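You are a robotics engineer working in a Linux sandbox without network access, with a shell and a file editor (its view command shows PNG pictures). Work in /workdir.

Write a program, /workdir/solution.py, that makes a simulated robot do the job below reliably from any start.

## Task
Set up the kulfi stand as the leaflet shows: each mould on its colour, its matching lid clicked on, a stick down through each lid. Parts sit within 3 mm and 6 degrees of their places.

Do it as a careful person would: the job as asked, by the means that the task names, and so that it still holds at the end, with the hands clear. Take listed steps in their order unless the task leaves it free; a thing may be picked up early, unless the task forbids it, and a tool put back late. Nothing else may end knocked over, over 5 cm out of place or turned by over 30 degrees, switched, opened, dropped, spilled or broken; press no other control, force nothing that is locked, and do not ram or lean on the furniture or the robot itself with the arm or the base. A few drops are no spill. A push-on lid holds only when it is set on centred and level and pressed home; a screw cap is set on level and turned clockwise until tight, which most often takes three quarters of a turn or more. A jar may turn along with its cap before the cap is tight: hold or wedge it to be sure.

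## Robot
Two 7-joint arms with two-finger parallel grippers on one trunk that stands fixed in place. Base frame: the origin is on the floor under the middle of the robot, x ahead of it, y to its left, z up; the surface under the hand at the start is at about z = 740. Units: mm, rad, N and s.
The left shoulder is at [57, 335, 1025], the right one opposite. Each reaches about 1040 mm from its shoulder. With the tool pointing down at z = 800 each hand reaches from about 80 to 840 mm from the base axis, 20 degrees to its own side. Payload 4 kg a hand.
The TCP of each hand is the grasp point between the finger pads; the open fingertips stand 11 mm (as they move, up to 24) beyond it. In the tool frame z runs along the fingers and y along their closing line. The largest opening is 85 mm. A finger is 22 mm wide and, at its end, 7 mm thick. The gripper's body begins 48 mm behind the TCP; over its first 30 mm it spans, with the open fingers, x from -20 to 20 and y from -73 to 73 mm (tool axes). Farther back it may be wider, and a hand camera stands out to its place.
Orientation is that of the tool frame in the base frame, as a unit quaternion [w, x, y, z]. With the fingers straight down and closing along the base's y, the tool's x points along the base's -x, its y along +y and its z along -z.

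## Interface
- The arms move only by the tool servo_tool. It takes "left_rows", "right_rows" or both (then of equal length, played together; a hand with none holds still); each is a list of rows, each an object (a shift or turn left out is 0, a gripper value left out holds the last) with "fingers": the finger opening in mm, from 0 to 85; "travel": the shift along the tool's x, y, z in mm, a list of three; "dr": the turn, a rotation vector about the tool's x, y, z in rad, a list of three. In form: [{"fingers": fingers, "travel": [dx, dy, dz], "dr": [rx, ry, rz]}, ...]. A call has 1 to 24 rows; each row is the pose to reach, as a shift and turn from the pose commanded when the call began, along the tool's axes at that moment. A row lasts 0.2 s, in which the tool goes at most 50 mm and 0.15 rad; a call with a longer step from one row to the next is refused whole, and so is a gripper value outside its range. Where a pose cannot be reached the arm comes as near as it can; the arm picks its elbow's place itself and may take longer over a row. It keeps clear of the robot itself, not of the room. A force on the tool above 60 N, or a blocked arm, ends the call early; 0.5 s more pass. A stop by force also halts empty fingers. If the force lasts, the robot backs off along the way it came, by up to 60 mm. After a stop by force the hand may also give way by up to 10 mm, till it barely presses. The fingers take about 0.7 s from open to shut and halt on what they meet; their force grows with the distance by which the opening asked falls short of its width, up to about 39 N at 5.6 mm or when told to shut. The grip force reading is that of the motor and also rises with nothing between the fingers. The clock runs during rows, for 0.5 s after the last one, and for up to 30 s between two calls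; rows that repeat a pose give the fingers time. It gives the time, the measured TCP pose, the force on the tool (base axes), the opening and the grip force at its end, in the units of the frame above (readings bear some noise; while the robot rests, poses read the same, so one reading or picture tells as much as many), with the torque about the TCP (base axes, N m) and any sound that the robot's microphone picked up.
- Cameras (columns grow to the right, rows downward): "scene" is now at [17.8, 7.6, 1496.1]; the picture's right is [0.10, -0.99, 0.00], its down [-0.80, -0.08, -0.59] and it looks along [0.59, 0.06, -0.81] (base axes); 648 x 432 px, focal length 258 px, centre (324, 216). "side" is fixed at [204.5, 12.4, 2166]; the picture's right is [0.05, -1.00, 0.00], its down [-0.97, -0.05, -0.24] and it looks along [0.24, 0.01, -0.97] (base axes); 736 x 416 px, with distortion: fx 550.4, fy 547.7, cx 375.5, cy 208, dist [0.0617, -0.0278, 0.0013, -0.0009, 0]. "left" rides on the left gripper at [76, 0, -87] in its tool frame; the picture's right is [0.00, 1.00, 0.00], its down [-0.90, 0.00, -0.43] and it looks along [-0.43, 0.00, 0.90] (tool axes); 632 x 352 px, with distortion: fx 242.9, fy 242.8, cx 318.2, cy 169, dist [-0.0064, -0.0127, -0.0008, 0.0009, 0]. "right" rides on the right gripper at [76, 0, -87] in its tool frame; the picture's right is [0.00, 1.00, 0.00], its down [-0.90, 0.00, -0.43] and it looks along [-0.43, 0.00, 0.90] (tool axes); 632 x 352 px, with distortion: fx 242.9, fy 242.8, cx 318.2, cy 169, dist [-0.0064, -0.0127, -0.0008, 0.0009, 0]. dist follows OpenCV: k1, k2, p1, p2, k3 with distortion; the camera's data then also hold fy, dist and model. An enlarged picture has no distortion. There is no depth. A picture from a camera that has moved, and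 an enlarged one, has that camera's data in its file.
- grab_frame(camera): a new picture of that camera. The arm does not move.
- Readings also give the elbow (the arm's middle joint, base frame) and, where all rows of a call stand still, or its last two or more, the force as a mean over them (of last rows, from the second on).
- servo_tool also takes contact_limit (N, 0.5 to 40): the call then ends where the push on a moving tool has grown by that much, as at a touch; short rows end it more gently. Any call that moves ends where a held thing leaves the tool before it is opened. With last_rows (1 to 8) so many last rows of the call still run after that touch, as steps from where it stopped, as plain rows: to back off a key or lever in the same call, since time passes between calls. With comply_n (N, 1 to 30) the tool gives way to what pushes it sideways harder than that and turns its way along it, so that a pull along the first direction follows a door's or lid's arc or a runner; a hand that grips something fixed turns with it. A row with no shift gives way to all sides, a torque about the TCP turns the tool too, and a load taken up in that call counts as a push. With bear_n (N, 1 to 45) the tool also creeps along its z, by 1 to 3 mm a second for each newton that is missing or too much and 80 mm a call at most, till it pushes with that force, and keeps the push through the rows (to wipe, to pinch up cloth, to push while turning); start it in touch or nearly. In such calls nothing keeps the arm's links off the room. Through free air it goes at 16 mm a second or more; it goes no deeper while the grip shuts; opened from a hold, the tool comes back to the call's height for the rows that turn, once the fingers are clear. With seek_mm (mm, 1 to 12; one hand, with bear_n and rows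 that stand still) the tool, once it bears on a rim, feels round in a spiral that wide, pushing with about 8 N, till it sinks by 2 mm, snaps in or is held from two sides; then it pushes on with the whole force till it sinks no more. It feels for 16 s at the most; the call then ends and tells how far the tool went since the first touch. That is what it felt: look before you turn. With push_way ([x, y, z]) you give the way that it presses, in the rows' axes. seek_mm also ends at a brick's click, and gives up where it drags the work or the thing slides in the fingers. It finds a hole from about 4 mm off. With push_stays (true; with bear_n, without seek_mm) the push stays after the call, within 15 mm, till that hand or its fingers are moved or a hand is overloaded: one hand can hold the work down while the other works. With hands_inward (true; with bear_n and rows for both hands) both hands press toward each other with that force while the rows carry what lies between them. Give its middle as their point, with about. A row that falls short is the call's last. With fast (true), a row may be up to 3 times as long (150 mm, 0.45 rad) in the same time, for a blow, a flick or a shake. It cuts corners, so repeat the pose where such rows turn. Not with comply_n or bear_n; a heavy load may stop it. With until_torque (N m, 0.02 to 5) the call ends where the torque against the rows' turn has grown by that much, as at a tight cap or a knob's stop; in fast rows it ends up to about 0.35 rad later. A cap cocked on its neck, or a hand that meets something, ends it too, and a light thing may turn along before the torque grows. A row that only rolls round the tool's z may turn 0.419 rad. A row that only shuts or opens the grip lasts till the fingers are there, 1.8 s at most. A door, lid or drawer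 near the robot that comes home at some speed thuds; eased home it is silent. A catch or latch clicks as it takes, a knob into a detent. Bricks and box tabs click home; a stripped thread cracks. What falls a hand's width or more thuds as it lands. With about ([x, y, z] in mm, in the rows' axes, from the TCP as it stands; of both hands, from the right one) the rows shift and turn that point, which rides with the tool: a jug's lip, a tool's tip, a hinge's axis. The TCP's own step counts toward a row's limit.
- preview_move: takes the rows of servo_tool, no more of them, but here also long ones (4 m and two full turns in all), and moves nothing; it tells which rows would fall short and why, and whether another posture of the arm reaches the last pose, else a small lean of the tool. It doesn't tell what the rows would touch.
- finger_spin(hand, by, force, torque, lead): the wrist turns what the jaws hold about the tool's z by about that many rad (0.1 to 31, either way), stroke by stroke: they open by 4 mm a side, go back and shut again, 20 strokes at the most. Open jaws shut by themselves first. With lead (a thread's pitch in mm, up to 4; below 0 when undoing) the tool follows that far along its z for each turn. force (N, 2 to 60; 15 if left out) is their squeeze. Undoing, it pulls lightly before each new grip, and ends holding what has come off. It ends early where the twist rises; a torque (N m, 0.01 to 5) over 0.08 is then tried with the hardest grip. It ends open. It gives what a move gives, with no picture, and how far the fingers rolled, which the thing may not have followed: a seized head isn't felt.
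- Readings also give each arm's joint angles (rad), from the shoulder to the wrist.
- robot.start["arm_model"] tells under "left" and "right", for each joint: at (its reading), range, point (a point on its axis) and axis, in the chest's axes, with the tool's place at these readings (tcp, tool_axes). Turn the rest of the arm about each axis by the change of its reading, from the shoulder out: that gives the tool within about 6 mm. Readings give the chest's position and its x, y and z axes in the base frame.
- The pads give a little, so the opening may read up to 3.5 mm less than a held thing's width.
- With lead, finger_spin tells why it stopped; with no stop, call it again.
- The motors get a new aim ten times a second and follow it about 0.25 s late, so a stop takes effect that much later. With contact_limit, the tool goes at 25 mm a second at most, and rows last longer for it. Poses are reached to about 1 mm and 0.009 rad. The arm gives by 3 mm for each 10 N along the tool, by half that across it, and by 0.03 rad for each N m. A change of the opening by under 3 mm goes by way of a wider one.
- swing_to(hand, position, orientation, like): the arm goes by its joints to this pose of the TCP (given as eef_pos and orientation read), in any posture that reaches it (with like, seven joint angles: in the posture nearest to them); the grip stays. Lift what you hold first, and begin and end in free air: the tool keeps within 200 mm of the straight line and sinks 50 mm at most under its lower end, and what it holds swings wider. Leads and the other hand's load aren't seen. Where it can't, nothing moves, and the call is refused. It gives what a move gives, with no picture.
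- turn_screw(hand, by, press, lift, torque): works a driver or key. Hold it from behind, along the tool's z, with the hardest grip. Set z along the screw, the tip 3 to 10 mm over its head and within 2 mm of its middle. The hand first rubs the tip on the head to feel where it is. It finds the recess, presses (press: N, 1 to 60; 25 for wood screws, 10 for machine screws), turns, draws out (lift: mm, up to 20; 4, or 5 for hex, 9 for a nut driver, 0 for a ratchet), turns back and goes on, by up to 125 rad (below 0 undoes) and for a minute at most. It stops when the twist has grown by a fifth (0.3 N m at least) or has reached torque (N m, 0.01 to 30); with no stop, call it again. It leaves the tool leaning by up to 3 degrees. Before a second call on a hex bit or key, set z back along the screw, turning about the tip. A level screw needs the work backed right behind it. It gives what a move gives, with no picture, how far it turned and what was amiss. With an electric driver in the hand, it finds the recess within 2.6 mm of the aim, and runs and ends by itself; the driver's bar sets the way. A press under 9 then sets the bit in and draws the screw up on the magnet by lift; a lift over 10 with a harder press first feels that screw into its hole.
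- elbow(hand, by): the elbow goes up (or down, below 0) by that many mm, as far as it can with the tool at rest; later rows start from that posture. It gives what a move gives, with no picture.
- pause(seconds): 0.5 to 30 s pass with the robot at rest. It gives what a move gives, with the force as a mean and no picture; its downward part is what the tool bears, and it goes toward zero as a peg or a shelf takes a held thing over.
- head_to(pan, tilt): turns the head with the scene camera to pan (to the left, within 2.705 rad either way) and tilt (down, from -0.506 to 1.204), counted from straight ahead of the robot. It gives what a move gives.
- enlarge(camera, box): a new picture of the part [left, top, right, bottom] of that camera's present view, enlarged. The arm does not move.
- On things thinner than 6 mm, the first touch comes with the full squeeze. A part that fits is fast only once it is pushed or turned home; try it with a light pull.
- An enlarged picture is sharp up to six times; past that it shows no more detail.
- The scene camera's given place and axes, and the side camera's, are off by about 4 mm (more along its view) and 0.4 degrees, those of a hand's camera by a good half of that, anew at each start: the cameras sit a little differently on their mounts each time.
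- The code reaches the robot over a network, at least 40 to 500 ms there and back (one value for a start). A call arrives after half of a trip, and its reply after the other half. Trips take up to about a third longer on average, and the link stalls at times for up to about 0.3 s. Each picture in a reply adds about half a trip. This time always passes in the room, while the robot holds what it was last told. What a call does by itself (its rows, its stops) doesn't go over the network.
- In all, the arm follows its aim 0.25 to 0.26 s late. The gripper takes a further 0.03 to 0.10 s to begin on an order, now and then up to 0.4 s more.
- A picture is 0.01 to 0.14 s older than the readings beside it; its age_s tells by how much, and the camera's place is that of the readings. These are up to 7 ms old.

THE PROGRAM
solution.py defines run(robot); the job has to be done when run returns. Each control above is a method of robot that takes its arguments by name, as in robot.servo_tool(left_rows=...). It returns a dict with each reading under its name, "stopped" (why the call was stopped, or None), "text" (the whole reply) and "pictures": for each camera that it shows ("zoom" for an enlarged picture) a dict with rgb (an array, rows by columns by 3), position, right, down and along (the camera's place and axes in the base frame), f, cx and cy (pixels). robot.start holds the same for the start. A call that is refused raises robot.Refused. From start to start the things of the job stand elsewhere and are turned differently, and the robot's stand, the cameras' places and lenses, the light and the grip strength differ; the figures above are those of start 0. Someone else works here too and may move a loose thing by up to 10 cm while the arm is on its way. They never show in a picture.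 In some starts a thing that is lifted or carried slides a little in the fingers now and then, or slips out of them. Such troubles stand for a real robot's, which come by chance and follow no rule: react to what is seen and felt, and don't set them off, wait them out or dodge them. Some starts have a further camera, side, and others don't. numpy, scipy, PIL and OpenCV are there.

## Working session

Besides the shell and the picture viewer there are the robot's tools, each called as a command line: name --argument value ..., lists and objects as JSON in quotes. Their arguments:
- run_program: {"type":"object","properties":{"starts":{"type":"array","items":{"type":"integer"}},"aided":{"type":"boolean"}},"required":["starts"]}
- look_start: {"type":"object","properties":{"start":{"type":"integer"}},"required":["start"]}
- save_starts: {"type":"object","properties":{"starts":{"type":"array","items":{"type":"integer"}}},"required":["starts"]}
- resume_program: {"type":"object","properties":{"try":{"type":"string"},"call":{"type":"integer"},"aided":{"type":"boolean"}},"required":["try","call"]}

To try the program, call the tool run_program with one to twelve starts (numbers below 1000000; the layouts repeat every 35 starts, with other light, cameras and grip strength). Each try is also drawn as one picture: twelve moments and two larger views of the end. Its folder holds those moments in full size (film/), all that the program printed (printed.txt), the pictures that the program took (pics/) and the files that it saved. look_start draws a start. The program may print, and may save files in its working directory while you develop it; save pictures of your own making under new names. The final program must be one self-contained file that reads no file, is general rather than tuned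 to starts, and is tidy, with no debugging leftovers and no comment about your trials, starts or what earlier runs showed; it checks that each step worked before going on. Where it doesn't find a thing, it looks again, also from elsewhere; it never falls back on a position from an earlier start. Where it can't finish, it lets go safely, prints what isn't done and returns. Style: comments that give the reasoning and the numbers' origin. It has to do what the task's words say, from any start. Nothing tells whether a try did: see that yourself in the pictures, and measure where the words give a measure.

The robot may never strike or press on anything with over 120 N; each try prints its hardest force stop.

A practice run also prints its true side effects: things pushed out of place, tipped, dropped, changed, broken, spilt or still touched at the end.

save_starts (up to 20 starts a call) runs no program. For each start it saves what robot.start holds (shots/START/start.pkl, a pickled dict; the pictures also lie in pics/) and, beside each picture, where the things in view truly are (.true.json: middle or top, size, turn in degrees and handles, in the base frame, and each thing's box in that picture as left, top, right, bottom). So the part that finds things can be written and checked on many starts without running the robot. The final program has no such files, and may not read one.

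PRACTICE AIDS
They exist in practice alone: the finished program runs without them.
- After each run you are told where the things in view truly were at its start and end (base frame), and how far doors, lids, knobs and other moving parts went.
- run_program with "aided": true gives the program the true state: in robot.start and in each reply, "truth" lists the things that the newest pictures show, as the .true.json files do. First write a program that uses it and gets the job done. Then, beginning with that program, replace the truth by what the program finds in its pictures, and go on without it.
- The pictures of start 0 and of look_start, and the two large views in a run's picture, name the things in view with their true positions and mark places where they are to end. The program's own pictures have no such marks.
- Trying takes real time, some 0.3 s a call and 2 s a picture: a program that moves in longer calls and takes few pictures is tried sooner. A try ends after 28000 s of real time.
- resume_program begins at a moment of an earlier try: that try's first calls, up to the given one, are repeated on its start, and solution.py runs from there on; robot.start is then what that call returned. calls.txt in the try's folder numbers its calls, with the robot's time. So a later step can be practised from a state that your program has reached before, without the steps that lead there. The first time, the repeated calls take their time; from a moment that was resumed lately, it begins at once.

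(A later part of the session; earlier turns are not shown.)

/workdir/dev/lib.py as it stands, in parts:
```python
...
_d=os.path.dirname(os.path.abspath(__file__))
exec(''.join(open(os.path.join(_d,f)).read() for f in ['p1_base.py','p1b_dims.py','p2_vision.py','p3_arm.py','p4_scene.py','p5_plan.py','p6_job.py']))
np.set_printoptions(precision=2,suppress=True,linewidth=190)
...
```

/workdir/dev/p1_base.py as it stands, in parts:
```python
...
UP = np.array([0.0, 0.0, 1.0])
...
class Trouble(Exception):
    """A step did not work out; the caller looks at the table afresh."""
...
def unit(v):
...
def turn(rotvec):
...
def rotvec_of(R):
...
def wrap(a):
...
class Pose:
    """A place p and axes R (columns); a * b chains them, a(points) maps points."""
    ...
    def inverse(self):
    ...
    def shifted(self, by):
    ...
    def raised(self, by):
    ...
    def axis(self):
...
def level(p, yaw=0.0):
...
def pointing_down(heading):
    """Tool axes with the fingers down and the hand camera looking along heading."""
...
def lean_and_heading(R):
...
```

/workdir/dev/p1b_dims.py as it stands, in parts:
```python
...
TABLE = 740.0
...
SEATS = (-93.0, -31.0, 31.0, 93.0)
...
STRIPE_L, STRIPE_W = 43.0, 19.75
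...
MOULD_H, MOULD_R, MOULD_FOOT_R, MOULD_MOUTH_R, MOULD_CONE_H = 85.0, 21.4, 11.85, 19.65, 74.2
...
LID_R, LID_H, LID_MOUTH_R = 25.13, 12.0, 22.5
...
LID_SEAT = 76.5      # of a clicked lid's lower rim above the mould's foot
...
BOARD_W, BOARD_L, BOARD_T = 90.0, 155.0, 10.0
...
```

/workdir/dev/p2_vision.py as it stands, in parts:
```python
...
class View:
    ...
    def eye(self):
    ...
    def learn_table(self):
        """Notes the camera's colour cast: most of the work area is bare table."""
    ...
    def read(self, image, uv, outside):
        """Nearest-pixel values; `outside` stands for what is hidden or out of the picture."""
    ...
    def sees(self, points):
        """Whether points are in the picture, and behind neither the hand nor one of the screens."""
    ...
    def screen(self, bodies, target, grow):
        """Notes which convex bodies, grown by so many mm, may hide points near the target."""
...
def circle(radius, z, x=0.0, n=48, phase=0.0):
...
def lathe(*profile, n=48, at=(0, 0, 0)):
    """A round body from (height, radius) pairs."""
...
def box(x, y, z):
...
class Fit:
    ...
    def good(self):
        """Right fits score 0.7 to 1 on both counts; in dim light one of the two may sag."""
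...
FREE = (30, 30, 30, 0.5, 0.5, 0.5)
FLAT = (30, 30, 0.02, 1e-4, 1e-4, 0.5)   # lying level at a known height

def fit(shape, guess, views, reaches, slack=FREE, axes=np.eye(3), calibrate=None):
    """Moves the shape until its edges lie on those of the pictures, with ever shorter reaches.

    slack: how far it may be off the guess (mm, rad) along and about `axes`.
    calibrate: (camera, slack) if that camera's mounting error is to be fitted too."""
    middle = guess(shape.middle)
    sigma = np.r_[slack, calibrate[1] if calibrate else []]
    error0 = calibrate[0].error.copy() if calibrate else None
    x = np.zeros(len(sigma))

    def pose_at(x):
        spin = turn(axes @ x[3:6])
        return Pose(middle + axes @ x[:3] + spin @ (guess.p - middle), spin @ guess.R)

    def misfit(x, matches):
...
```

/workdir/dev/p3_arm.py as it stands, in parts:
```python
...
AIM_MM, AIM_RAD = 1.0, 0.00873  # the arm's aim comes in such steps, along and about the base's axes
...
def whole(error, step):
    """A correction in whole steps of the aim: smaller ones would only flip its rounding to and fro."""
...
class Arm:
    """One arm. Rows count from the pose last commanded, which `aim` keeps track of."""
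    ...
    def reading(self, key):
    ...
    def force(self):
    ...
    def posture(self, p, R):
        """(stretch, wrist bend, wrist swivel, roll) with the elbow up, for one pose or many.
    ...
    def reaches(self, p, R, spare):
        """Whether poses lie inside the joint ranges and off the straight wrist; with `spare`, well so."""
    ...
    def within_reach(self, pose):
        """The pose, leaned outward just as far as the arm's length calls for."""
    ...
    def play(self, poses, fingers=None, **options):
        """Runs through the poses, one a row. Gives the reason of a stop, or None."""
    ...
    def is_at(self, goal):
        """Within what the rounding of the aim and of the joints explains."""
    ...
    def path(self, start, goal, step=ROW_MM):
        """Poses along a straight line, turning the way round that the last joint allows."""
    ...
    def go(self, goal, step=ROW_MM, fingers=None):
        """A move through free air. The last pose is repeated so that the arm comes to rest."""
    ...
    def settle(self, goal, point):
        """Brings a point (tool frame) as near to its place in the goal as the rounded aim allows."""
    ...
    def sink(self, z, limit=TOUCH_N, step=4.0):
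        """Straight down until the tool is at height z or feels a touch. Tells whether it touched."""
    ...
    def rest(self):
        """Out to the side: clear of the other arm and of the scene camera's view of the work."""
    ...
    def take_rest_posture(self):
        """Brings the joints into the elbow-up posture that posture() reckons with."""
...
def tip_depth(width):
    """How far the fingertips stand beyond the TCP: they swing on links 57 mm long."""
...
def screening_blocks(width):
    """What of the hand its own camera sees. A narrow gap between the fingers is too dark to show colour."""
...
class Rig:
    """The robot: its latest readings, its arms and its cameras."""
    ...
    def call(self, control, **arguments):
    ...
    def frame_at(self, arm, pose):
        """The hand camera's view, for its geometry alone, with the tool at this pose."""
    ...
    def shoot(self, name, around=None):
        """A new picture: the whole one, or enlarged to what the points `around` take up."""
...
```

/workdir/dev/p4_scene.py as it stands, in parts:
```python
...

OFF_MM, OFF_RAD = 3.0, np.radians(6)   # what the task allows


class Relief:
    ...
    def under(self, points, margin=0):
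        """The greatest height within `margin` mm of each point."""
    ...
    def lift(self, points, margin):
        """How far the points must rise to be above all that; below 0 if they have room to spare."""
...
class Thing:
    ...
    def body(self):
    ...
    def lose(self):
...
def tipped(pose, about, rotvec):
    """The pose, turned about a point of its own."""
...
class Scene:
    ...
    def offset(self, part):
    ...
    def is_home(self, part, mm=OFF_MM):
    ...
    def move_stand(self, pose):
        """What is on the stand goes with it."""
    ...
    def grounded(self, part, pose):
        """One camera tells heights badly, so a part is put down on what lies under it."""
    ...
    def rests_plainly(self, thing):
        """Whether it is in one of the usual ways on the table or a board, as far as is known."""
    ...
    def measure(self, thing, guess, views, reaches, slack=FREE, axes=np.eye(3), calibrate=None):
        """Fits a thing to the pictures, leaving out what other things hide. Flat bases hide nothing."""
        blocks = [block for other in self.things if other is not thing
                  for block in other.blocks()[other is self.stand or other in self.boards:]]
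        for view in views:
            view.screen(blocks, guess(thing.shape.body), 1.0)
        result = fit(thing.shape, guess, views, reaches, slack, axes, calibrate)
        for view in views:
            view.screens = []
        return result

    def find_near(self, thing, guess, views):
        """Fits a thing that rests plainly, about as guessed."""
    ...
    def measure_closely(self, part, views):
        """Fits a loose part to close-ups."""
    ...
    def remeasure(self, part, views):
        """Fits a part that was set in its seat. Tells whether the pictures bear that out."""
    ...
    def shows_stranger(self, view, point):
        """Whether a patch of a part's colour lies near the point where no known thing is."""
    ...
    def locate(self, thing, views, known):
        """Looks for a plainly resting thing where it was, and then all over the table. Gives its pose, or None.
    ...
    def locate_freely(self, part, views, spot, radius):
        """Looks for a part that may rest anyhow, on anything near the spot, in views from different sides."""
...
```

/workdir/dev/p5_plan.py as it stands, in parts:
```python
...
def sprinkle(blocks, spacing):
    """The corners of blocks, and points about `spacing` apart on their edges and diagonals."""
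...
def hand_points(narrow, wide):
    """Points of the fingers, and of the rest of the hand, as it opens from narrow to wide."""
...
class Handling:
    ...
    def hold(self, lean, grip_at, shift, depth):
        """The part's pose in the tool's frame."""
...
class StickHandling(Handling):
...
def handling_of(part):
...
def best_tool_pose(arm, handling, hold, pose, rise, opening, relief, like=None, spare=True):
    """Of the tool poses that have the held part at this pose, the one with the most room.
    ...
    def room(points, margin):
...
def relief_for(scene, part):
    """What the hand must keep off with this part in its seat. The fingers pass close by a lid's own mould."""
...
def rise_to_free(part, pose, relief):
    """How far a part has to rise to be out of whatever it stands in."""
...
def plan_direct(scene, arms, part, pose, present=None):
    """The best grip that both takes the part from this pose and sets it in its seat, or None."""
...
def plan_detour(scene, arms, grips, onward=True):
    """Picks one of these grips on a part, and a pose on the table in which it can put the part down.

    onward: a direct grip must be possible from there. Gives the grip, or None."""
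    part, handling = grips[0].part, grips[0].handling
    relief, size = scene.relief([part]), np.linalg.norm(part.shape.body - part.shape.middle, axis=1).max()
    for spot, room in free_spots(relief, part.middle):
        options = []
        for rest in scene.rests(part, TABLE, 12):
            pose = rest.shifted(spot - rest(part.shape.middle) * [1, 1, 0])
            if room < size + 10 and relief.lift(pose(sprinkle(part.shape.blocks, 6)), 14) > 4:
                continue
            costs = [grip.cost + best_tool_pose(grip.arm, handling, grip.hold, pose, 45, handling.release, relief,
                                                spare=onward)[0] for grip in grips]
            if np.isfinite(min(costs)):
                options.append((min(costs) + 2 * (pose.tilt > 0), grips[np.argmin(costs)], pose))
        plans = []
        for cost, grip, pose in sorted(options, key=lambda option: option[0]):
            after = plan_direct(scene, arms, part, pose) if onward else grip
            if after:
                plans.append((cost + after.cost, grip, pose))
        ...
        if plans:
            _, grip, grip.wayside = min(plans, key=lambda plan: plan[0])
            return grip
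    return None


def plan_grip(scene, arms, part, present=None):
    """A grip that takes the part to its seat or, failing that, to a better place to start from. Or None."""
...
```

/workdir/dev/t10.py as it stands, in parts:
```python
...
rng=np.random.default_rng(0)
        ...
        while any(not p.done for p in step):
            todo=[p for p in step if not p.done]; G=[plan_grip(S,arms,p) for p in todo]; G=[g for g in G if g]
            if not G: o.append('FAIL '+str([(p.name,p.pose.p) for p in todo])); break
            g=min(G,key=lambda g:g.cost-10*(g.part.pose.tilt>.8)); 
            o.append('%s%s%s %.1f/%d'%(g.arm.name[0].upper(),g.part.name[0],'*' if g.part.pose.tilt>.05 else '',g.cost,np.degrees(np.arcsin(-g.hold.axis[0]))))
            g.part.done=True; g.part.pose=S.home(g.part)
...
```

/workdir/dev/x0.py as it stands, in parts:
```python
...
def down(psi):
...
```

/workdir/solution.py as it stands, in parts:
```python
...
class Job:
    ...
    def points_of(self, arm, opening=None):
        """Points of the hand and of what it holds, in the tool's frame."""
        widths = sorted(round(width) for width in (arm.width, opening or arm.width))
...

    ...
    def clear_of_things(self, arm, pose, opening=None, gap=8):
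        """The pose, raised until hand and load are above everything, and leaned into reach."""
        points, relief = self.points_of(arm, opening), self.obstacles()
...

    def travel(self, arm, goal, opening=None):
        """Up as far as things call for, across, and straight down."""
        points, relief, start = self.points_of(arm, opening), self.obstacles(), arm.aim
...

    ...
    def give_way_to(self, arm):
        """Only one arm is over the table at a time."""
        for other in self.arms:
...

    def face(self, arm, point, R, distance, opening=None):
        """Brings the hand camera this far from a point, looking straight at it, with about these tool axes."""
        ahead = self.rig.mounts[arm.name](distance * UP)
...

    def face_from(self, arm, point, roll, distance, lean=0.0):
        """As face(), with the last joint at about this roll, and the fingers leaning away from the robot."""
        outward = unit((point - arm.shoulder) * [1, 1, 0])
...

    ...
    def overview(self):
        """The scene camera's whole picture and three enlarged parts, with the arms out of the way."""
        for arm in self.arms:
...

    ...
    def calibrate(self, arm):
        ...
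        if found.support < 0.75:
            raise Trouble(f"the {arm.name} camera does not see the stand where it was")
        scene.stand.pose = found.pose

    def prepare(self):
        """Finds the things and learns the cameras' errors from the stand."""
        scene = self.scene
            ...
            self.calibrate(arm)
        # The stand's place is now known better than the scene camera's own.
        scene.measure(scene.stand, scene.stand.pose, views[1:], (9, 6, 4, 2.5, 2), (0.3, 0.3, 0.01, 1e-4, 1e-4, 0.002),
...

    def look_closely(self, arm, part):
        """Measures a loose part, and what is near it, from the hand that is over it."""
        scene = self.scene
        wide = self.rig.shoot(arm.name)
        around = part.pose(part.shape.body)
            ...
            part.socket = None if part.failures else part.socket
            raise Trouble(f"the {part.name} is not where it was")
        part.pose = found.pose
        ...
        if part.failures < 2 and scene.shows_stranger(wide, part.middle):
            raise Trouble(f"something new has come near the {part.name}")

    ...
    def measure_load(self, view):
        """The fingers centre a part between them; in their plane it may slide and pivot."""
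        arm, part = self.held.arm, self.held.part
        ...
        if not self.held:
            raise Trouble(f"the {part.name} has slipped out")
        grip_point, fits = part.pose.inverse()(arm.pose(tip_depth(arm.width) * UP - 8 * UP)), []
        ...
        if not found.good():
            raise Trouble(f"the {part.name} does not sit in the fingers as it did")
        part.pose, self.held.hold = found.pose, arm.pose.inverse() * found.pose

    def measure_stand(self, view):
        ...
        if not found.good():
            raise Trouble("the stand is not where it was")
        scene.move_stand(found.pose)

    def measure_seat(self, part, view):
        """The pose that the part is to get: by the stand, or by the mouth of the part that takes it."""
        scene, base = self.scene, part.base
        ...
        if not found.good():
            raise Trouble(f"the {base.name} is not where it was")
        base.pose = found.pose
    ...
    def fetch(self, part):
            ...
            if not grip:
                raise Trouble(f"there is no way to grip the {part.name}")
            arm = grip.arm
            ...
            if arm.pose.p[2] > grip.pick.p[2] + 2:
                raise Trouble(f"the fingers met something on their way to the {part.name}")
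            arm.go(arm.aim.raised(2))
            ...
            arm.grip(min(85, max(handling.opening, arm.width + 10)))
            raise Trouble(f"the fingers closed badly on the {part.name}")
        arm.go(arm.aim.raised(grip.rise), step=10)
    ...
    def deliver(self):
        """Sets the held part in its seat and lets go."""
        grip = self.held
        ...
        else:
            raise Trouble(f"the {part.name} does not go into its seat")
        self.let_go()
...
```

```bash
cd /workdir/dev; python3 - <<'E'
def sub(f,a,b):
    s=open(f).read(); assert s.count(a)==1,(f,a,s.count(a)); open(f,'w').write(s.replace(a,b))
sub('p5_plan.py','''            _, grip, grip.wayside = min(plans, key=lambda plan: plan[0])
''','''            _, grip, pose = min(plans, key=lambda plan: plan[0])
            grip.wayside = pose
''')
sub('p2_vision.py','''def fit(shape, guess, views, reaches, slack=FREE, axes=np.eye(3), calibrate=None):
    """Moves the shape until its edges lie on those of the pictures, with ever shorter reaches.

    slack: how far it may be off the guess (mm, rad) along and about `axes`.
    calibrate: (camera, slack) if that camera's mounting error is to be fitted too."""
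    middle = guess(shape.middle)
''','''def fit(shape, guess, views, reaches, slack=FREE, frame=None, calibrate=None):
    """Moves the shape until its edges lie on those of the pictures, with ever shorter reaches.

    slack: how far it may be off the guess (mm, rad), along and about the axes of `frame`;
    without one, the base's axes through the shape's middle.
    calibrate: (camera, slack) if that camera's mounting error is to be fitted too."""
    middle, axes = (frame.p, frame.R) if frame else (guess(shape.middle), np.eye(3))
''')
sub('p4_scene.py','slack=FREE, axes=np.eye(3), calibrate=None','slack=FREE, frame=None, calibrate=None')
sub('p4_scene.py','reaches, slack, axes, calibrate','reaches, slack, frame, calibrate')
E
cat > p6_job.py <<'E'


# ---------------------------------------------------------------------------
# Moving about
# ---------------------------------------------------------------------------

CARRY_OVER = TABLE + BOARD_T + MOULD_H + 15   # clears a mould wherever someone may have put it
SIDES = (1.4, 4.8)   # rolls of the last joint from which a hand camera looks left and right


class Mover:
    def __init__(self, robot):
        self.rig, self.scene = Rig(robot), Scene()
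        self.arms = list(self.rig.arms.values())
        self.held = None   # the Grip on the part that is in a hand

    def points_of(self, arm, opening=None):
        """Points of the hand and of what it holds, in the tool's frame."""
        widths = sorted(round(width) for width in (arm.width, opening or arm.width))
        points = list(hand_points(*widths))
        if self.held and self.held.arm is arm:
            points.append(self.held.hold(sprinkle(self.held.part.shape.blocks, 6)))
        return np.concatenate(points)

    def obstacles(self):
        return self.scene.relief([self.held.part] if self.held else [])

    def clear_of_things(self, arm, pose, opening=None, gap=8):
        """The pose, raised until hand and load are above everything, and leaned into reach."""
        points, relief = self.points_of(arm, opening), self.obstacles()
        for _ in range(4):
            pose = arm.within_reach(pose)
            pose = pose.raised(max(0.0, relief.lift(pose(points), gap) + gap))
        return pose

    def travel(self, arm, goal, opening=None):
        """Up as far as things call for, across, and straight down."""
        points, relief, start = self.points_of(arm, opening), self.obstacles(), arm.aim
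        far = (np.linalg.norm((goal.p - start.p)[:2]) > 100
               or np.linalg.norm(rotvec_of(start.R.T @ goal.R)) > 0.6)
        # Fast moves cut corners and lag, so long ones get more room.
        margin, gap, floor = (24, 18, CARRY_OVER) if far else (6, 3, TABLE)
        height = 0.0
        for _ in range(4):
            up, over = (arm.within_reach(end.raised(height - end.p[2])) if height > end.p[2] + 0.5 else end
                        for end in (start, goal))
            for pose in [up] + arm.path(up, over, 15):
                short = max(relief.lift(pose(points), margin) + gap, floor - pose(points)[:, 2].min())
                if short > 0:
                    height = max(height, pose.p[2] + short + 1)
        if up is not start:
            arm.go(up)
        arm.go(over, fingers=opening)
        if over is not goal:
            arm.go(goal, step=30)

    def park(self, arm):
        if not arm.is_at(arm.rest):
            self.travel(arm, arm.rest)

    def give_way_to(self, arm):
        """Only one arm is over the table at a time."""
        for other in self.arms:
            if other is not arm:
                self.park(other)

    def face(self, arm, point, R, distance):
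        """Brings the hand camera this far from a point, looking straight at it, with about these tool axes."""
        opening = None if self.held and self.held.arm is arm else 85
        ahead = self.rig.mounts[arm.name](distance * UP)
        for _ in range(3):
            pose = arm.within_reach(Pose(point - R @ ahead, R))
            R = pose.R
        self.give_way_to(arm)
        self.travel(arm, self.clear_of_things(arm, pose, opening, 14), opening)

    def face_from(self, arm, point, roll, distance, lean=0.0):
        """As face(), with the last joint at about this roll, and the fingers leaning away from the robot."""
        outward = unit((point - arm.shoulder) * [1, 1, 0])
        R = turn(lean * np.cross(outward, UP)) @ pointing_down(np.arctan2(outward[1], outward[0]) + roll)
        self.face(arm, point, R, distance)

    def nearest_arm(self, point):
        return min(self.arms, key=lambda arm: np.linalg.norm(point - arm.shoulder))


# ---------------------------------------------------------------------------
# Looking
# ---------------------------------------------------------------------------

class Observer(Mover):
    def overview(self):
        """The scene camera's whole picture and three enlarged parts, with the arms out of the way."""
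        for arm in self.arms:
            self.park(arm)
        views = [self.rig.shoot("scene")]
        if views[0].camera.table is None:
            views[0].learn_table()
        return views + [self.rig.shoot("scene", box((580,), (y - 340, y + 340), (TABLE,))) for y in (-300, 0, 300)]

    def look_from_both_sides(self, spot, distance, radius, arm=None):
        """Two close-ups of what is within the radius of a spot, some 50 degrees apart."""
        arm, views = arm or self.nearest_arm(spot), []
        roll = arm.posture(arm.aim.p, arm.aim.R)[3]
        for side in sorted(SIDES, key=lambda side: abs(side - roll)):
            self.face_from(arm, spot, side, distance)
            views.append(self.rig.shoot(arm.name, lathe((-25, radius), (25, radius), n=12, at=spot)))
        if views[0].camera.table is None:
            views[0].learn_table()
        return views

    def survey(self, views=None):
        """Finds all that is loose and rests plainly; the scene camera is too far away to judge the rest."""
        scene = self.scene
        loose = [thing for thing in scene.things if not thing.done and not thing.clicked
                 and scene.rests_plainly(thing) and not (self.held and thing is self.held.part)]
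        for thing in scene.survey(views or self.overview(), loose):
            if thing in scene.parts and thing.pose:
                thing.lose()

    def search(self, thing):
        """Looks with a hand camera: where the thing seems to be, where it went astray, and then all over."""
        scene, radius, visited = self.scene, 190, []
        spots = [thing.pose and thing.middle, thing.astray, scene.stand.pose and scene.stand.middle]
        sweep = [[x, y, 0] for k, y in enumerate((-480, -160, 160, 480)) for x in (400, 700)[::(-1) ** k]]
        for spot in [np.array([*spot[:2], TABLE + 40]) for spot in spots + sweep if spot is not None]:
            if any(np.linalg.norm(spot - other) < 60 for other in visited):
                continue
            visited.append(spot)
            spot[:2] = np.clip(spot[:2], (330, -560), (780, 560))   # where the hands get to
            views = self.look_from_both_sides(spot, 330, radius)
            if thing in scene.parts:
                pose = scene.locate_freely(thing, views, spot, radius)
            else:
                pose = scene.locate(thing, views, [other for other in scene.things if other.pose and other is not thing])
            if pose:
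                thing.pose, thing.astray = pose, None
                return
        thing.misses += 1
        raise Trouble(f"the {thing.name} is not to be seen")

    def calibrate(self, arm):
        """A camera's mounting error turns with the hand and the stand doesn't: opposite views part the two.
        Near and far views part the error's shift from its turn."""
        scene, camera, views = self.scene, self.rig.cameras[arm.name], []
        stations = [(SIDES[0], 290, 0), (SIDES[0], 165, 0), (np.pi, 280, 0.45), (SIDES[1], 165, 0), (SIDES[1], 290, 0)]
        for station in stations[::arm.side]:
            self.face_from(arm, scene.stand.pose.p, *station)
            views.append(self.rig.shoot(arm.name, scene.stand.pose(lathe((0, 165), n=16))))
        views[0].learn_table()
        camera.error = np.zeros(6)
        found = scene.measure(scene.stand, scene.stand.pose, views, (9, 6, 4, 2, 1, 1), FLAT,
                              calibrate=(camera, (3, 3, 3, 0.006, 0.006, 0.006)))   # as the cameras are specified
        if found.support < 0.75:
            raise Trouble(f"the {arm.name} camera does not see the stand where it was")
        return found.pose

    def prepare(self):
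        """Finds the things and learns the cameras' errors from the stand."""
        scene = self.scene
        views = self.overview()
        self.survey(views)
        for thing in [scene.stand] + scene.boards:
            if not thing.pose and not thing.misses:
                self.search(thing)
        if not scene.stand.pose:
            self.search(scene.stand)
        scene.stand.pose = first = self.calibrate(self.arms[1])
        second = self.calibrate(self.arms[0])
        scene.stand.pose = level((first.p + second.p) / 2, first.yaw + wrap(second.yaw - first.yaw) / 2)
        # The stand's place is now known better than the scene camera's own.
        scene.measure(scene.stand, scene.stand.pose, views[1:], (9, 6, 4, 2.5, 2), (0.3, 0.3, 0.01, 1e-4, 1e-4, 0.002),
                      calibrate=(self.rig.cameras["scene"], (4, 4, 6, 0.007, 0.007, 0.007)))
        self.survey(views)

    def close_up(self, arm, points, margin=12):
        return self.rig.shoot(arm.name, np.r_[points - margin, points + margin])

    def look_closely(self, arm, part, sure):
        """Measures a loose part, and what is near it, from the hand that is over it.

        sure: a search has just found it, which counts for more than one poor picture."""
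        scene = self.scene
        wide = self.rig.shoot(arm.name)
        found = scene.measure_closely(part, [self.close_up(arm, part.body)])
        if found.good():
            part.pose = found.pose
        elif not sure:
            part.lose()
            raise Trouble(f"the {part.name} is not where it was")
        for other in scene.moulds + scene.lids:
            if (other is not part and other.pose and scene.rests_plainly(other)
                    and np.linalg.norm(other.middle - part.middle) < 130):
                found = scene.find_near(other, other.pose, [wide])
                if found.good():
                    other.pose = found.pose
        if part.tries <= 2 and scene.shows_stranger(wide, part.middle):
            raise Trouble(f"something new has come near the {part.name}")

    def last_look(self, arm, part, sure):
        """Just before the fingers come down: is it still there? Gives how far it is from where it was seen."""
        found = self.scene.measure(part, part.pose, [self.close_up(arm, part.body)], Scene.FINE,
                                   (2, 2, 0.3, 0.01, 0.01, 0.01))
        if found.good():
            return (found.pose(part.shape.middle) - part.middle) * [1, 1, 0]
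        if found.seen >= 20 and not sure:
            part.lose()
            raise Trouble(f"the {part.name} has been moved")
        return np.zeros(3)

    def follow_load(self):
        """Notes where the held part is now, or that the fingers have shut on nothing."""
        if self.held:
            arm, part = self.held.arm, self.held.part
            part.pose = arm.pose * self.held.hold
            if arm.width < 2.4:   # a stick, less what the pads give
                part.lose()
                self.held = None

    def measure_load(self):
        """The fingers centre a part between them; in their plane it may slide and pivot."""
        grip = self.held
        arm, part = grip.arm, grip.part
        self.follow_load()
        if not self.held:
            raise Trouble(f"the {part.name} has slipped out")
        view = self.close_up(arm, part.body)
        pads = arm.pose * Pose((tip_depth(arm.width) - 8) * UP)
        fits = []
        for pivot in (0, 0.12, -0.12, 0.24, -0.24, 0.38, -0.38):
            guess = tipped(part.pose, part.pose.inverse()(pads.p), pivot * pads.R[:, 1])
            fits.append(self.scene.measure(part, guess, [view], Scene.FROM_NEAR, (2.5, 1, 2.5, 0.02, 0.12, 0.02), pads))
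            if pivot == 0 and fits[0].support > 0.85:
                break
        found = max(fits, key=lambda f: f.good() * f.support * f.seen * f.fill)
        if not found.good():
            raise Trouble(f"the {part.name} does not sit in the fingers as it did")
        part.pose, grip.hold = found.pose, arm.pose.inverse() * found.pose

    def measure_stand(self, views):
        """The stand's pose as these pictures have it. The calibration knows better, unless it has moved since."""
        scene = self.scene
        found = scene.measure(scene.stand, scene.stand.pose, views, (6,) + Scene.FINE, (3, 3, 0.02, 1e-4, 1e-4, 0.015))
        if found.seen < 20:
            return scene.stand.pose
        if not found.good():
            raise Trouble("the stand is not where it was")
        ends = box((-SEATS[0], SEATS[0]), (0,), (0,))
        if found.seen >= 45 and abs(found.pose(ends) - scene.stand.pose(ends)).max() > (1.8, 0.9)[len(views) > 1]:
            scene.move_stand(found.pose)
        return found.pose

    def seat_marks(self, part):
        """Points round what shows where the part goes: the mouth that takes it, or the stripes near by."""
        scene = self.scene
        if part in scene.lids + scene.sticks:
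            return part.base.pose(circle(LID_R + 2, MOULD_H if part in scene.lids else LID_H, n=16))
        stripes = [x for x in SEATS if part is scene.holder or abs(x - part.seat.p[0]) < 70]
        return scene.stand.pose(box(np.add.outer(stripes, (-STRIPE_W, STRIPE_W)).ravel(), (-STRIPE_L, STRIPE_L), (0,)))

    def measure_seat(self, arm, part):
        """The pose that the part is to get: by the stand, or by the mouth of the part that takes it."""
        scene, base = self.scene, part.base
        view = self.close_up(arm, self.seat_marks(part))
        if part not in scene.lids + scene.sticks:
            seen = self.measure_stand([view]) * part.seat
            return seen if part is scene.holder else scene.home(part).shifted((seen.p - scene.home(part).p) / 3)
        found = scene.measure(base, base.pose, [view], Scene.FINE, (3, 3, 0.3, 0.015, 0.015, 0.1))
        if not found.good():
            raise Trouble(f"the {base.name} is not where it was")
        base.pose, home = found.pose, scene.home(part)
        mouth_off = (base.pose((MOULD_H if part in scene.lids else LID_H) * UP) - home.p) * [1, 1, 0]
        # A lid draws its mould along, so it is aimed up to 0.8 mm nearer to where both belong.
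        drawn = min(0.8, np.linalg.norm(mouth_off)) if part in scene.lids else 0
        return home.shifted(mouth_off - drawn * unit(mouth_off))

    def check(self, part, arm=None):
        """Looks whether a part sits in its place: at a glance from the arm that let it go, in doubt from two sides."""
        scene = self.scene
        home = scene.home(part)
        top = home(part.shape.body).mean(0)
        if arm:
            self.face(arm, top, arm.aim.R, handling_of(part).sight + 25)
            view = self.close_up(arm, home(part.shape.body))
            # From above, the height of a stick's top is uncertain by some 3 mm; the last inspection sees to that.
            part.done = scene.remeasure(part, [view]) and scene.is_home(part, 5 if part in scene.sticks else WELL_MM)
        if not part.done:
            views = self.look_from_both_sides(top, 250, 150 if part is scene.holder else 110, arm)
            self.measure_stand(views)
            if not scene.remeasure(part, views) and not part.clicked:
                part.lose()
                raise Trouble(f"the {part.name} is not in its seat")
            part.done = scene.is_home(part, WELL_MM if part.tries < 3 and part not in scene.sticks else OFF_MM)

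    def inspect(self):
        """Looks over the whole set, since later steps may have upset earlier ones."""
        scene = self.scene
        views = self.look_from_both_sides(scene.stand.pose(LID_SEAT * UP), 300, 140)
        self.measure_stand(views)
        for part in scene.parts:
            if scene.remeasure(part, views):
                part.done = scene.is_home(part)
            elif part in scene.sticks:
                part.done = False
                self.check(part)


# ---------------------------------------------------------------------------
# The job
# ---------------------------------------------------------------------------

PRESS_N = 19.0      # a lid clicks at 10 to 13 N; the fingers begin to slide on it at 24 N
TRIES = 9           # for each part
# Shifts (x, y in mm, turn in rad) for further goes at a seat: one step of the arm's aim each way.
NUDGES = [(0, 0, 0), (0, 0, 0), (1, 0, 0), (-1, 0, 0), (0, 1, 0), (0, -1, 0), (0, 0, AIM_RAD), (0, 0, -AIM_RAD)]


class Job(Observer):
    # -- Picking up ----------------------------------------------------------

    def study(self, part, sure):
        """Looks at a part from near by, and plans the grip on what is seen."""
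        sight, seen_by = handling_of(part).sight, None
        for _ in range(3):
            grip = plan_grip(self.scene, self.arms, part, seen_by)
            if seen_by and not grip:
                break
            if grip and grip.arm is seen_by:
                return grip
            seen_by = grip.arm if grip else self.nearest_arm(part.middle)
            if grip:
                self.face(seen_by, part.middle, grip.pick.R, sight)
            else:
                self.face_from(seen_by, part.middle, np.pi, sight)
            self.look_closely(seen_by, part, sure)
        raise Trouble(f"there is no way to grip the {part.name}")

    def take(self, grip, sure):
        """Comes straight down round a part and shuts the fingers on it."""
        arm, part, handling = grip.arm, grip.part, grip.handling
        points = np.concatenate(hand_points(handling.width, handling.opening))
        above = max(10.0, self.scene.relief().lift(grip.pick(points), 8) + 6)
        self.travel(arm, arm.within_reach(grip.pick.raised(above + 8)), handling.opening)
        arm.go(grip.pick.raised(above))
        pick = grip.pick.shifted(self.last_look(arm, part, sure))
        arm.settle(pick.raised(above), np.zeros(3))
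        # A lying stick leaves the fingertips no room to spare, so they feel for what it lies on.
        feel = 3.0 if part in self.scene.sticks and abs(part.pose.axis[2]) < 0.5 else 0.0
        if arm.sink(pick.p[2] - feel):
            if arm.pose.p[2] > pick.p[2] + 2.5:
                part.lose()
                raise Trouble(f"the fingers met something on their way to the {part.name}")
            if not feel:
                arm.go(arm.aim.raised(2))
        grip.hold = grip.hold.shifted((pick.p - arm.pose.p) @ pick.R * [1, 0, 1])
        arm.grip(0)
        if abs(arm.width - handling.width) > min(4.5, 0.6 * handling.width):   # the pads give by up to 3.5 mm
            arm.grip(min(85, max(handling.opening, arm.width + 10)))
            arm.go(arm.aim.raised(above), step=12)
            part.lose()
            raise Trouble(f"the fingers closed badly on the {part.name}")
        self.held, part.socket = grip, None
        self.follow_load()

    def fetch(self, part, sure):
        grip = self.study(part, sure)
        self.take(grip, sure)
        grip.arm.go(grip.arm.aim.raised(rise_to_free(part, part.pose, self.obstacles())), step=10)

    # -- Setting down --------------------------------------------------------

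    def tool_for(self, pose, rise, relief):
        """The tool pose that has the held part at this pose."""
        grip = self.held
        _, tool = best_tool_pose(grip.arm, grip.handling, grip.hold, pose, rise, grip.handling.release, relief,
                                 grip.arm.aim.R, spare=False)
        if not tool:
            grip.troubles = 2
            raise Trouble(f"the {grip.part.name} cannot be set down as it is held")
        return tool

    def vantage(self, goal):
        """Where to wait beside the goal: the camera is to see the seat, and the part with little behind it."""
        grip, relief = self.held, self.obstacles()
        arm, part, handling = grip.arm, grip.part, grip.handling
        marks = self.seat_marks(part)

        def cost(pose):
            frame, load = self.rig.frame_at(arm, pose), pose * grip.hold
            frame.screen([load(part.shape.body)] + [pose(block) for block in screening_blocks(arm.width)], marks, 3)
            hidden = 1 - frame.sees(marks).mean()
            frame.screens = []
            behind = load.p + np.arange(0, 130, 10)[:, None] * unit(load.p - frame.eye)
            return 5 * hidden + (relief.under(behind, 24) - TABLE).mean() / 100 + pose.p[2] / 100

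        return min((self.clear_of_things(arm, goal.raised(handling.entry + 8).shifted(shift))
                    for shift in circle(handling.aside, 0, n=12 if handling.aside else 1)), key=cost)

    def line_up(self):
        """Measures part and seat from one place, so that the errors of arm and camera cancel.
        Gives the tool pose that has the part in its seat."""
        arm, part, rise = self.held.arm, self.held.part, self.held.handling.entry + 3
        self.give_way_to(arm)
        self.travel(arm, self.vantage(self.tool_for(self.scene.home(part), rise, relief_for(self.scene, part))))
        self.measure_load()
        return self.tool_for(self.measure_seat(arm, part), rise, relief_for(self.scene, part))

    def press_home(self, goal):
        """Presses the lid on, about 2 N at a time, until one step past its click.

        The arm gives sideways under the load and would tip the mould, so the aim steers against that."""
        arm, lid, start = self.held.arm, self.held.part, self.held.arm.aim
        for _ in range(14):
            clicked = lid.clicked
            drift = whole((arm.pose.p - goal.p) * [1, 1, 0], AIM_MM).clip(-1, 1)
            stop = arm.play([arm.aim.shifted(-drift - 1.5 * UP)] * 2)
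            lid.clicked = "snap" in self.rig.heard or "click" in self.rig.heard
            if stop or clicked or arm.force[2] > PRESS_N:
                break
        arm.play([start.raised(-1.5)] * 2)
        return lid.clicked

    def deliver(self):
        """Sets the held part in its seat and lets go."""
        scene, grip = self.scene, self.held
        arm, part, handling = grip.arm, grip.part, grip.handling
        for x, y, spin in NUDGES:
            goal = self.line_up()
            # What one picture leaves open about a stick's tip lies along the camera's line of sight.
            nudge = pointing_down(lean_and_heading(goal.R)[1]) @ [x * (2.5 if part in scene.sticks else 1), y, 0]
            goal = Pose(goal.p + nudge, turn(spin * UP) @ goal.R)
            above = goal.raised(handling.entry)
            self.travel(arm, above.raised(6))
            arm.go(above)
            arm.settle(above, grip.hold.p)
            self.rig.heard = ""
            arm.sink(goal.p[2] - (12 if part in scene.sticks else 3))
            if arm.pose.p[2] - goal.p[2] < handling.proud and (part not in scene.lids or self.press_home(goal)):
                return self.let_go()
            arm.go(arm.aim.raised(above.p[2] + 4 - arm.aim.p[2]), step=8)
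        grip.troubles = 2
        raise Trouble(f"the {part.name} does not go into its seat")

    def lay_aside(self):
        """Puts the held part down on the table."""
        grip = self.held
        arm, goal = grip.arm, self.tool_for(grip.wayside, 40, self.obstacles())
        self.give_way_to(arm)
        self.travel(arm, goal.raised(40))
        arm.sink(goal.p[2] - 6)
        self.let_go()
        grip.part.astray = grip.part.middle   # it may yet roll or topple

    def let_go(self):
        arm, part, handling = self.held.arm, self.held.part, self.held.handling
        part.pose, self.held = arm.pose * self.held.hold, None
        arm.grip(handling.release)
        fingers, _ = hand_points(handling.width, handling.release)
        arm.go(arm.aim.raised(max(10.0, part.body[:, 2].max() + 6 - arm.pose(fingers)[:, 2].min())), step=12)

    def recentre(self, part):
        """Slides a part that is down in its seat to the middle of it. Gives the arm, if one had to."""
        if self.scene.is_home(part, WELL_MM):
            return None
        grip = self.study(part, True)
        self.take(grip, True)
        try:
            grip.arm.settle(grip.arm.pose.shifted(-self.scene.offset(part) * [1, 1, 0]), np.zeros(3))
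        finally:
            self.let_go()
        return grip.arm

    # -- The order of things -------------------------------------------------

    def next_part(self):
        """The easiest of the parts that the leaflet's order allows; None when there is none left to try."""
        scene = self.scene
        if self.held:
            return self.held.part if self.held.part.tries < TRIES + 3 else None
        todo = next((todo for todo in ([part for part in step if not part.done] for step in scene.steps) if todo), [])

        def difficulty(part):
            if not part.pose or part.astray is not None:
                return 40 * part.misses - 20   # it could be in the way anywhere
            grip = plan_direct(scene, self.arms, part, part.pose)
            # A lying part takes a leaning hand, which has most room while the stand is still empty.
            return part.tries + (grip.cost if grip else 9) - 7 * (part.pose.tilt > np.pi / 4)

        return min((part for part in todo if part.tries < TRIES and part.misses < 2), key=difficulty, default=None)

    def attend_to(self, part):
        """Takes a part one stage on: to the table to be gripped anew, or to its seat."""
        scene = self.scene
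        if not self.held:
            sure = not part.pose or part.astray is not None
            if sure:
                self.search(part)
            if part.clicked or (part not in scene.lids and scene.is_home(part, 5) and abs(scene.offset(part)[2]) < 2.5):
                return self.check(part, None if part in scene.sticks else self.recentre(part))
            self.fetch(part, sure)
        grip = self.held
        if grip.troubles >= 2:
            grip.troubles, grip.wayside = 0, None
            plan_detour(scene, self.arms, [grip]) or plan_detour(scene, self.arms, [grip], onward=False)
        if grip.wayside:
            return self.lay_aside()
        self.deliver()
        self.check(part, grip.arm)

    def steady(self):
        """After a trouble: lets things come to rest, and takes stock of the arms and the load."""
        self.rig.call("pause", seconds=1.0)
        for arm in self.arms:
            if not arm.is_at(arm.aim):
                arm.aim = arm.pose
        if self.held and self.held.part.clicked:
            self.let_go()   # lifting it would pull its mould out
        self.follow_load()

    def work(self):
        """Each round begins with a fresh look at the table if the last one met with trouble."""
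        for arm in self.arms:
            arm.take_rest_posture()
        self.rig.call("head_to", pan=0.0, tilt=0.9)
        prepared, inspections, troubles, troubled = False, 0, 0, False
        while troubles < (30 if prepared else 4):
            try:
                if troubled:
                    self.steady()
                    if prepared:
                        self.survey()
                    troubled = False
                if not prepared:
                    self.prepare()
                    prepared = True
                part = self.next_part()
                if part:
                    part.tries += 1
                    self.attend_to(part)
                    continue
                if self.held or self.undone() or inspections == 3:
                    return
                inspections += 1
                self.inspect()
                if not self.undone():
                    return
            except Trouble as trouble:
                report(trouble)
                troubles, troubled = troubles + 1, True
                if self.held:
                    self.held.troubles += 1

    def undone(self):
        return [part.name for part in self.scene.parts if not part.done]

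    def finish(self):
        """Puts down whatever is still held, and takes the hands away."""
        for attempt in range(5):
            try:
                self.steady()
                if self.held and attempt < 3 and plan_detour(self.scene, self.arms, [self.held], onward=False):
                    self.lay_aside()
                elif self.held:
                    self.held.arm.sink(TABLE)
                    self.let_go()
                for arm in self.arms:
                    self.park(arm)
                return
            except Trouble as trouble:
                report(trouble)


def report(trouble):
    text = str(trouble)
    print(f"{text[0].upper()}{text[1:]}.")


def run(robot):
    job = Job(robot)
    try:
        job.work()
    except Trouble as trouble:
        report(trouble)
    finally:
        job.finish()
    print(f"Not done: {', '.join(job.undone())}." if job.undone() else "The kulfi stand is set up.")
E
python3 - <<'E'
def sub(f,a,b):
    s=open(f).read(); assert s.count(a)==1,(f,a,s.count(a)); open(f,'w').write(s.replace(a,b))
sub('p4_scene.py',"OFF_MM, OFF_RAD = 3.0, np.radians(6)   # what the task allows\n","OFF_MM, OFF_RAD = 3.0, np.radians(6)   # what the task allows\nWELL_MM = 2.2                          # that, less the error of measuring\n")
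sub('p6_job.py','''            if pose:
                thing.pose, thing.astray = pose, None
''','''            if pose:
                thing.pose, thing.astray = pose, None
                if thing in scene.sticks and scene.rests_plainly(thing):
                    thing.pose = scene.grounded(thing, pose)
''')
E
cat > p9_dev.py <<'E'


# ======================= DEV ONLY =======================
import pickle, traceback, time
CHAOS = '@CHAOS@'
np.set_printoptions(precision=1, suppress=True, linewidth=200)
_LOG = open('log.txt', 'w'); _J = []; _SHOTS = []; _N = [0]
def _log(*a): print('[%d t%.0f]' % (_N[0], _J[0].rig.last.get('time_s', 0)), *a, file=_LOG, flush=True)
def _wrap(cls, name, after):
    f = getattr(cls, name)
    def g(self, *a, **k):
        r = f(self, *a, **k); after(self, r, *a, **k); return r
    setattr(cls, name, g)
def _true(name, p):
    T = _J[0].rig.last.get('truth') or []
    T = T.get('things', []) if isinstance(T, dict) else T
    key = 'bamboo' if 'stick' in name else name.split()[0] + (' kulfi' if 'mould' in name else ' mould lid') if ' ' in name else name
    T = [t for t in T if key in t['name']]
    return min(T, key=lambda t: np.linalg.norm(np.array(t['centre']) - p)) if T else None
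def _centre(part, pose): return pose(10.5 * UP if isinstance(part.shape, Lid) else part.shape.middle)
def _err(part, pose=None):
    pose = pose or part.pose
    t = pose and _true(part.name, _centre(part, pose))
    return ' ERR %s tilt %s' % (_centre(part, pose) - t['centre'], t['tilt']) if t else ''
def _called(self, r, control, **k):
    _N[0] += 1
    if r.get('heard') or (r.get('stopped') and 'as much as' not in r['stopped']): _log('  !!', control, r.get('stopped'), r.get('heard'), self.arms['left'].pose.p, self.arms['right'].pose.p)
_wrap(Rig, 'call', _called)
def _played(self, r, poses, *a, **k):
    if len(poses) == 2 and not k and abs(poses[0].p - poses[1].p).max() == 0 and self.force[2] > 2.5: _log('   press', self.pose.p, 'aim', self.aim.p, 'F', self.force)
    elif not r and not k and np.linalg.norm(self.pose.p - poses[-1].p) > 7: _log('   short', self.pose.p - poses[-1].p, np.degrees(rotvec_of(self.pose.R @ poses[-1].R.T)), 'rows', len(poses), 'post %.0f %.2f %.2f %.2f' % self.posture(self.pose.p, self.pose.R), self.reading('joint angles'))
_wrap(Arm, 'play', _played)
def _shot(self, v, name, around=None):
    v.n = _N[0]; v.name = name; v.fits = []; v.truth = self.last.get('truth')
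    v.tool = self.arms[name].pose if name in self.arms else None
    _SHOTS.append(dict(n=v.n, name=name, hidden=cv2.imencode('.png', v.hidden)[1], fits=v.fits, table=v.camera.table, error=v.camera.error, truth=v.truth, tool=v.tool and (v.tool.p, v.tool.R), width=v.tool and self.arms[name].width,
        scene=[t.pose and (t.pose.p, t.pose.R) for t in _J[0].scene.things]))
_wrap(Rig, 'shoot', _shot)
def _measured(self, r, thing, guess, views, *a, **k):
    for v in views: v.fits.append((thing.name, guess.p, guess.R, r.pose.p, r.pose.R, r.support, r.fill, v.camera.error.copy()))
    if views[0].name != 'scene':
        m = thing.shape.middle
        _log('    fit', views[0].n, thing.name, r.pose(m), 'd', r.pose(m) - guess(m), 'tilt %.1f sup %.2f fill %.2f n %d' % (np.degrees(r.pose.tilt), r.support, r.fill, r.seen))
_wrap(Scene, 'measure', _measured)
_wrap(Arm, 'sink', lambda self, r, z, **k: _log('  sink to %.1f at %.1f touched %s' % (z, self.pose.p[2], r), 'F', self.force))
_wrap(Arm, 'grip', lambda self, r, o: _log('  grip', o, '->', self.width, 'F', self.force))
_wrap(Arm, 'settle', lambda self, r, goal, point: _log('  settle err', self.pose(point) - goal(point), np.degrees(rotvec_of(self.pose.R @ goal.R.T))))
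def _lean(h): return np.degrees(np.arctan2(-h.axis[0], -h.axis[2]))
_wrap(Job, 'press_home', lambda self, r, goal: _log('  pressed', r, self.held.arm.pose.p - goal.p, self.held.arm.force))
_wrap(Job, 'calibrate', lambda self, r, arm: _log('CALIB', arm.name, r.p, '%.2f' % np.degrees(r.yaw), self.rig.cameras[arm.name].error * [1, 1, 1, 57.3, 57.3, 57.3]))
_wrap(Job, 'look_closely', lambda self, r, arm, part, sure: _log('  seen', part.name, part.middle, 'tilt %.0f' % np.degrees(part.pose.tilt), _err(part)))
_wrap(Job, 'search', lambda self, r, part: _log('FOUND', part.name, part.middle, 'tilt %.0f' % np.degrees(part.pose.tilt), _err(part)))
_wrap(Job, 'last_look', lambda self, r, *a: _log('  last look', r))
_wrap(Job, 'fetch', lambda self, r, part, sure: _log('FETCHED', part.name, self.held.arm.name, 'lean %.0f cost %.1f' % (_lean(self.held.hold), self.held.cost), self.held.hold(self.held.handling.grip_at * UP), 'wayside %s tilt %.0f' % (self.held.wayside.p, np.degrees(self.held.wayside.tilt)) if self.held.wayside else ''))
_wrap(Job, 'measure_load', lambda self, r: _log('  in hand', self.held.hold(self.held.handling.grip_at * UP), 'lean %.1f %.1f' % (_lean(self.held.hold), np.degrees(np.arcsin(-self.held.hold.axis[1]))), _err(self.held.part)))
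_wrap(Scene, 'remeasure', lambda self, r, part, views: _log('JUDGED', len(views), part.name, r, self.offset(part), 'tilt %.1f' % np.degrees(part.pose.tilt), _err(part)))
_wrap(Scene, 'move_stand', lambda self, r, pose: _log('STAND MOVED', pose.p, '%.2f' % np.degrees(pose.yaw)))
_wrap(Scene, 'survey', lambda self, r, views, things: _log('SURVEY', views[0].n, 'missing', [t.name for t in r], [(t.name[:9], *t.middle.round().astype(int).tolist(), round(np.degrees(t.pose.tilt))) for t in things if t.pose and t not in r and t.socket is None]))
_print = print
def print(*a, **k):
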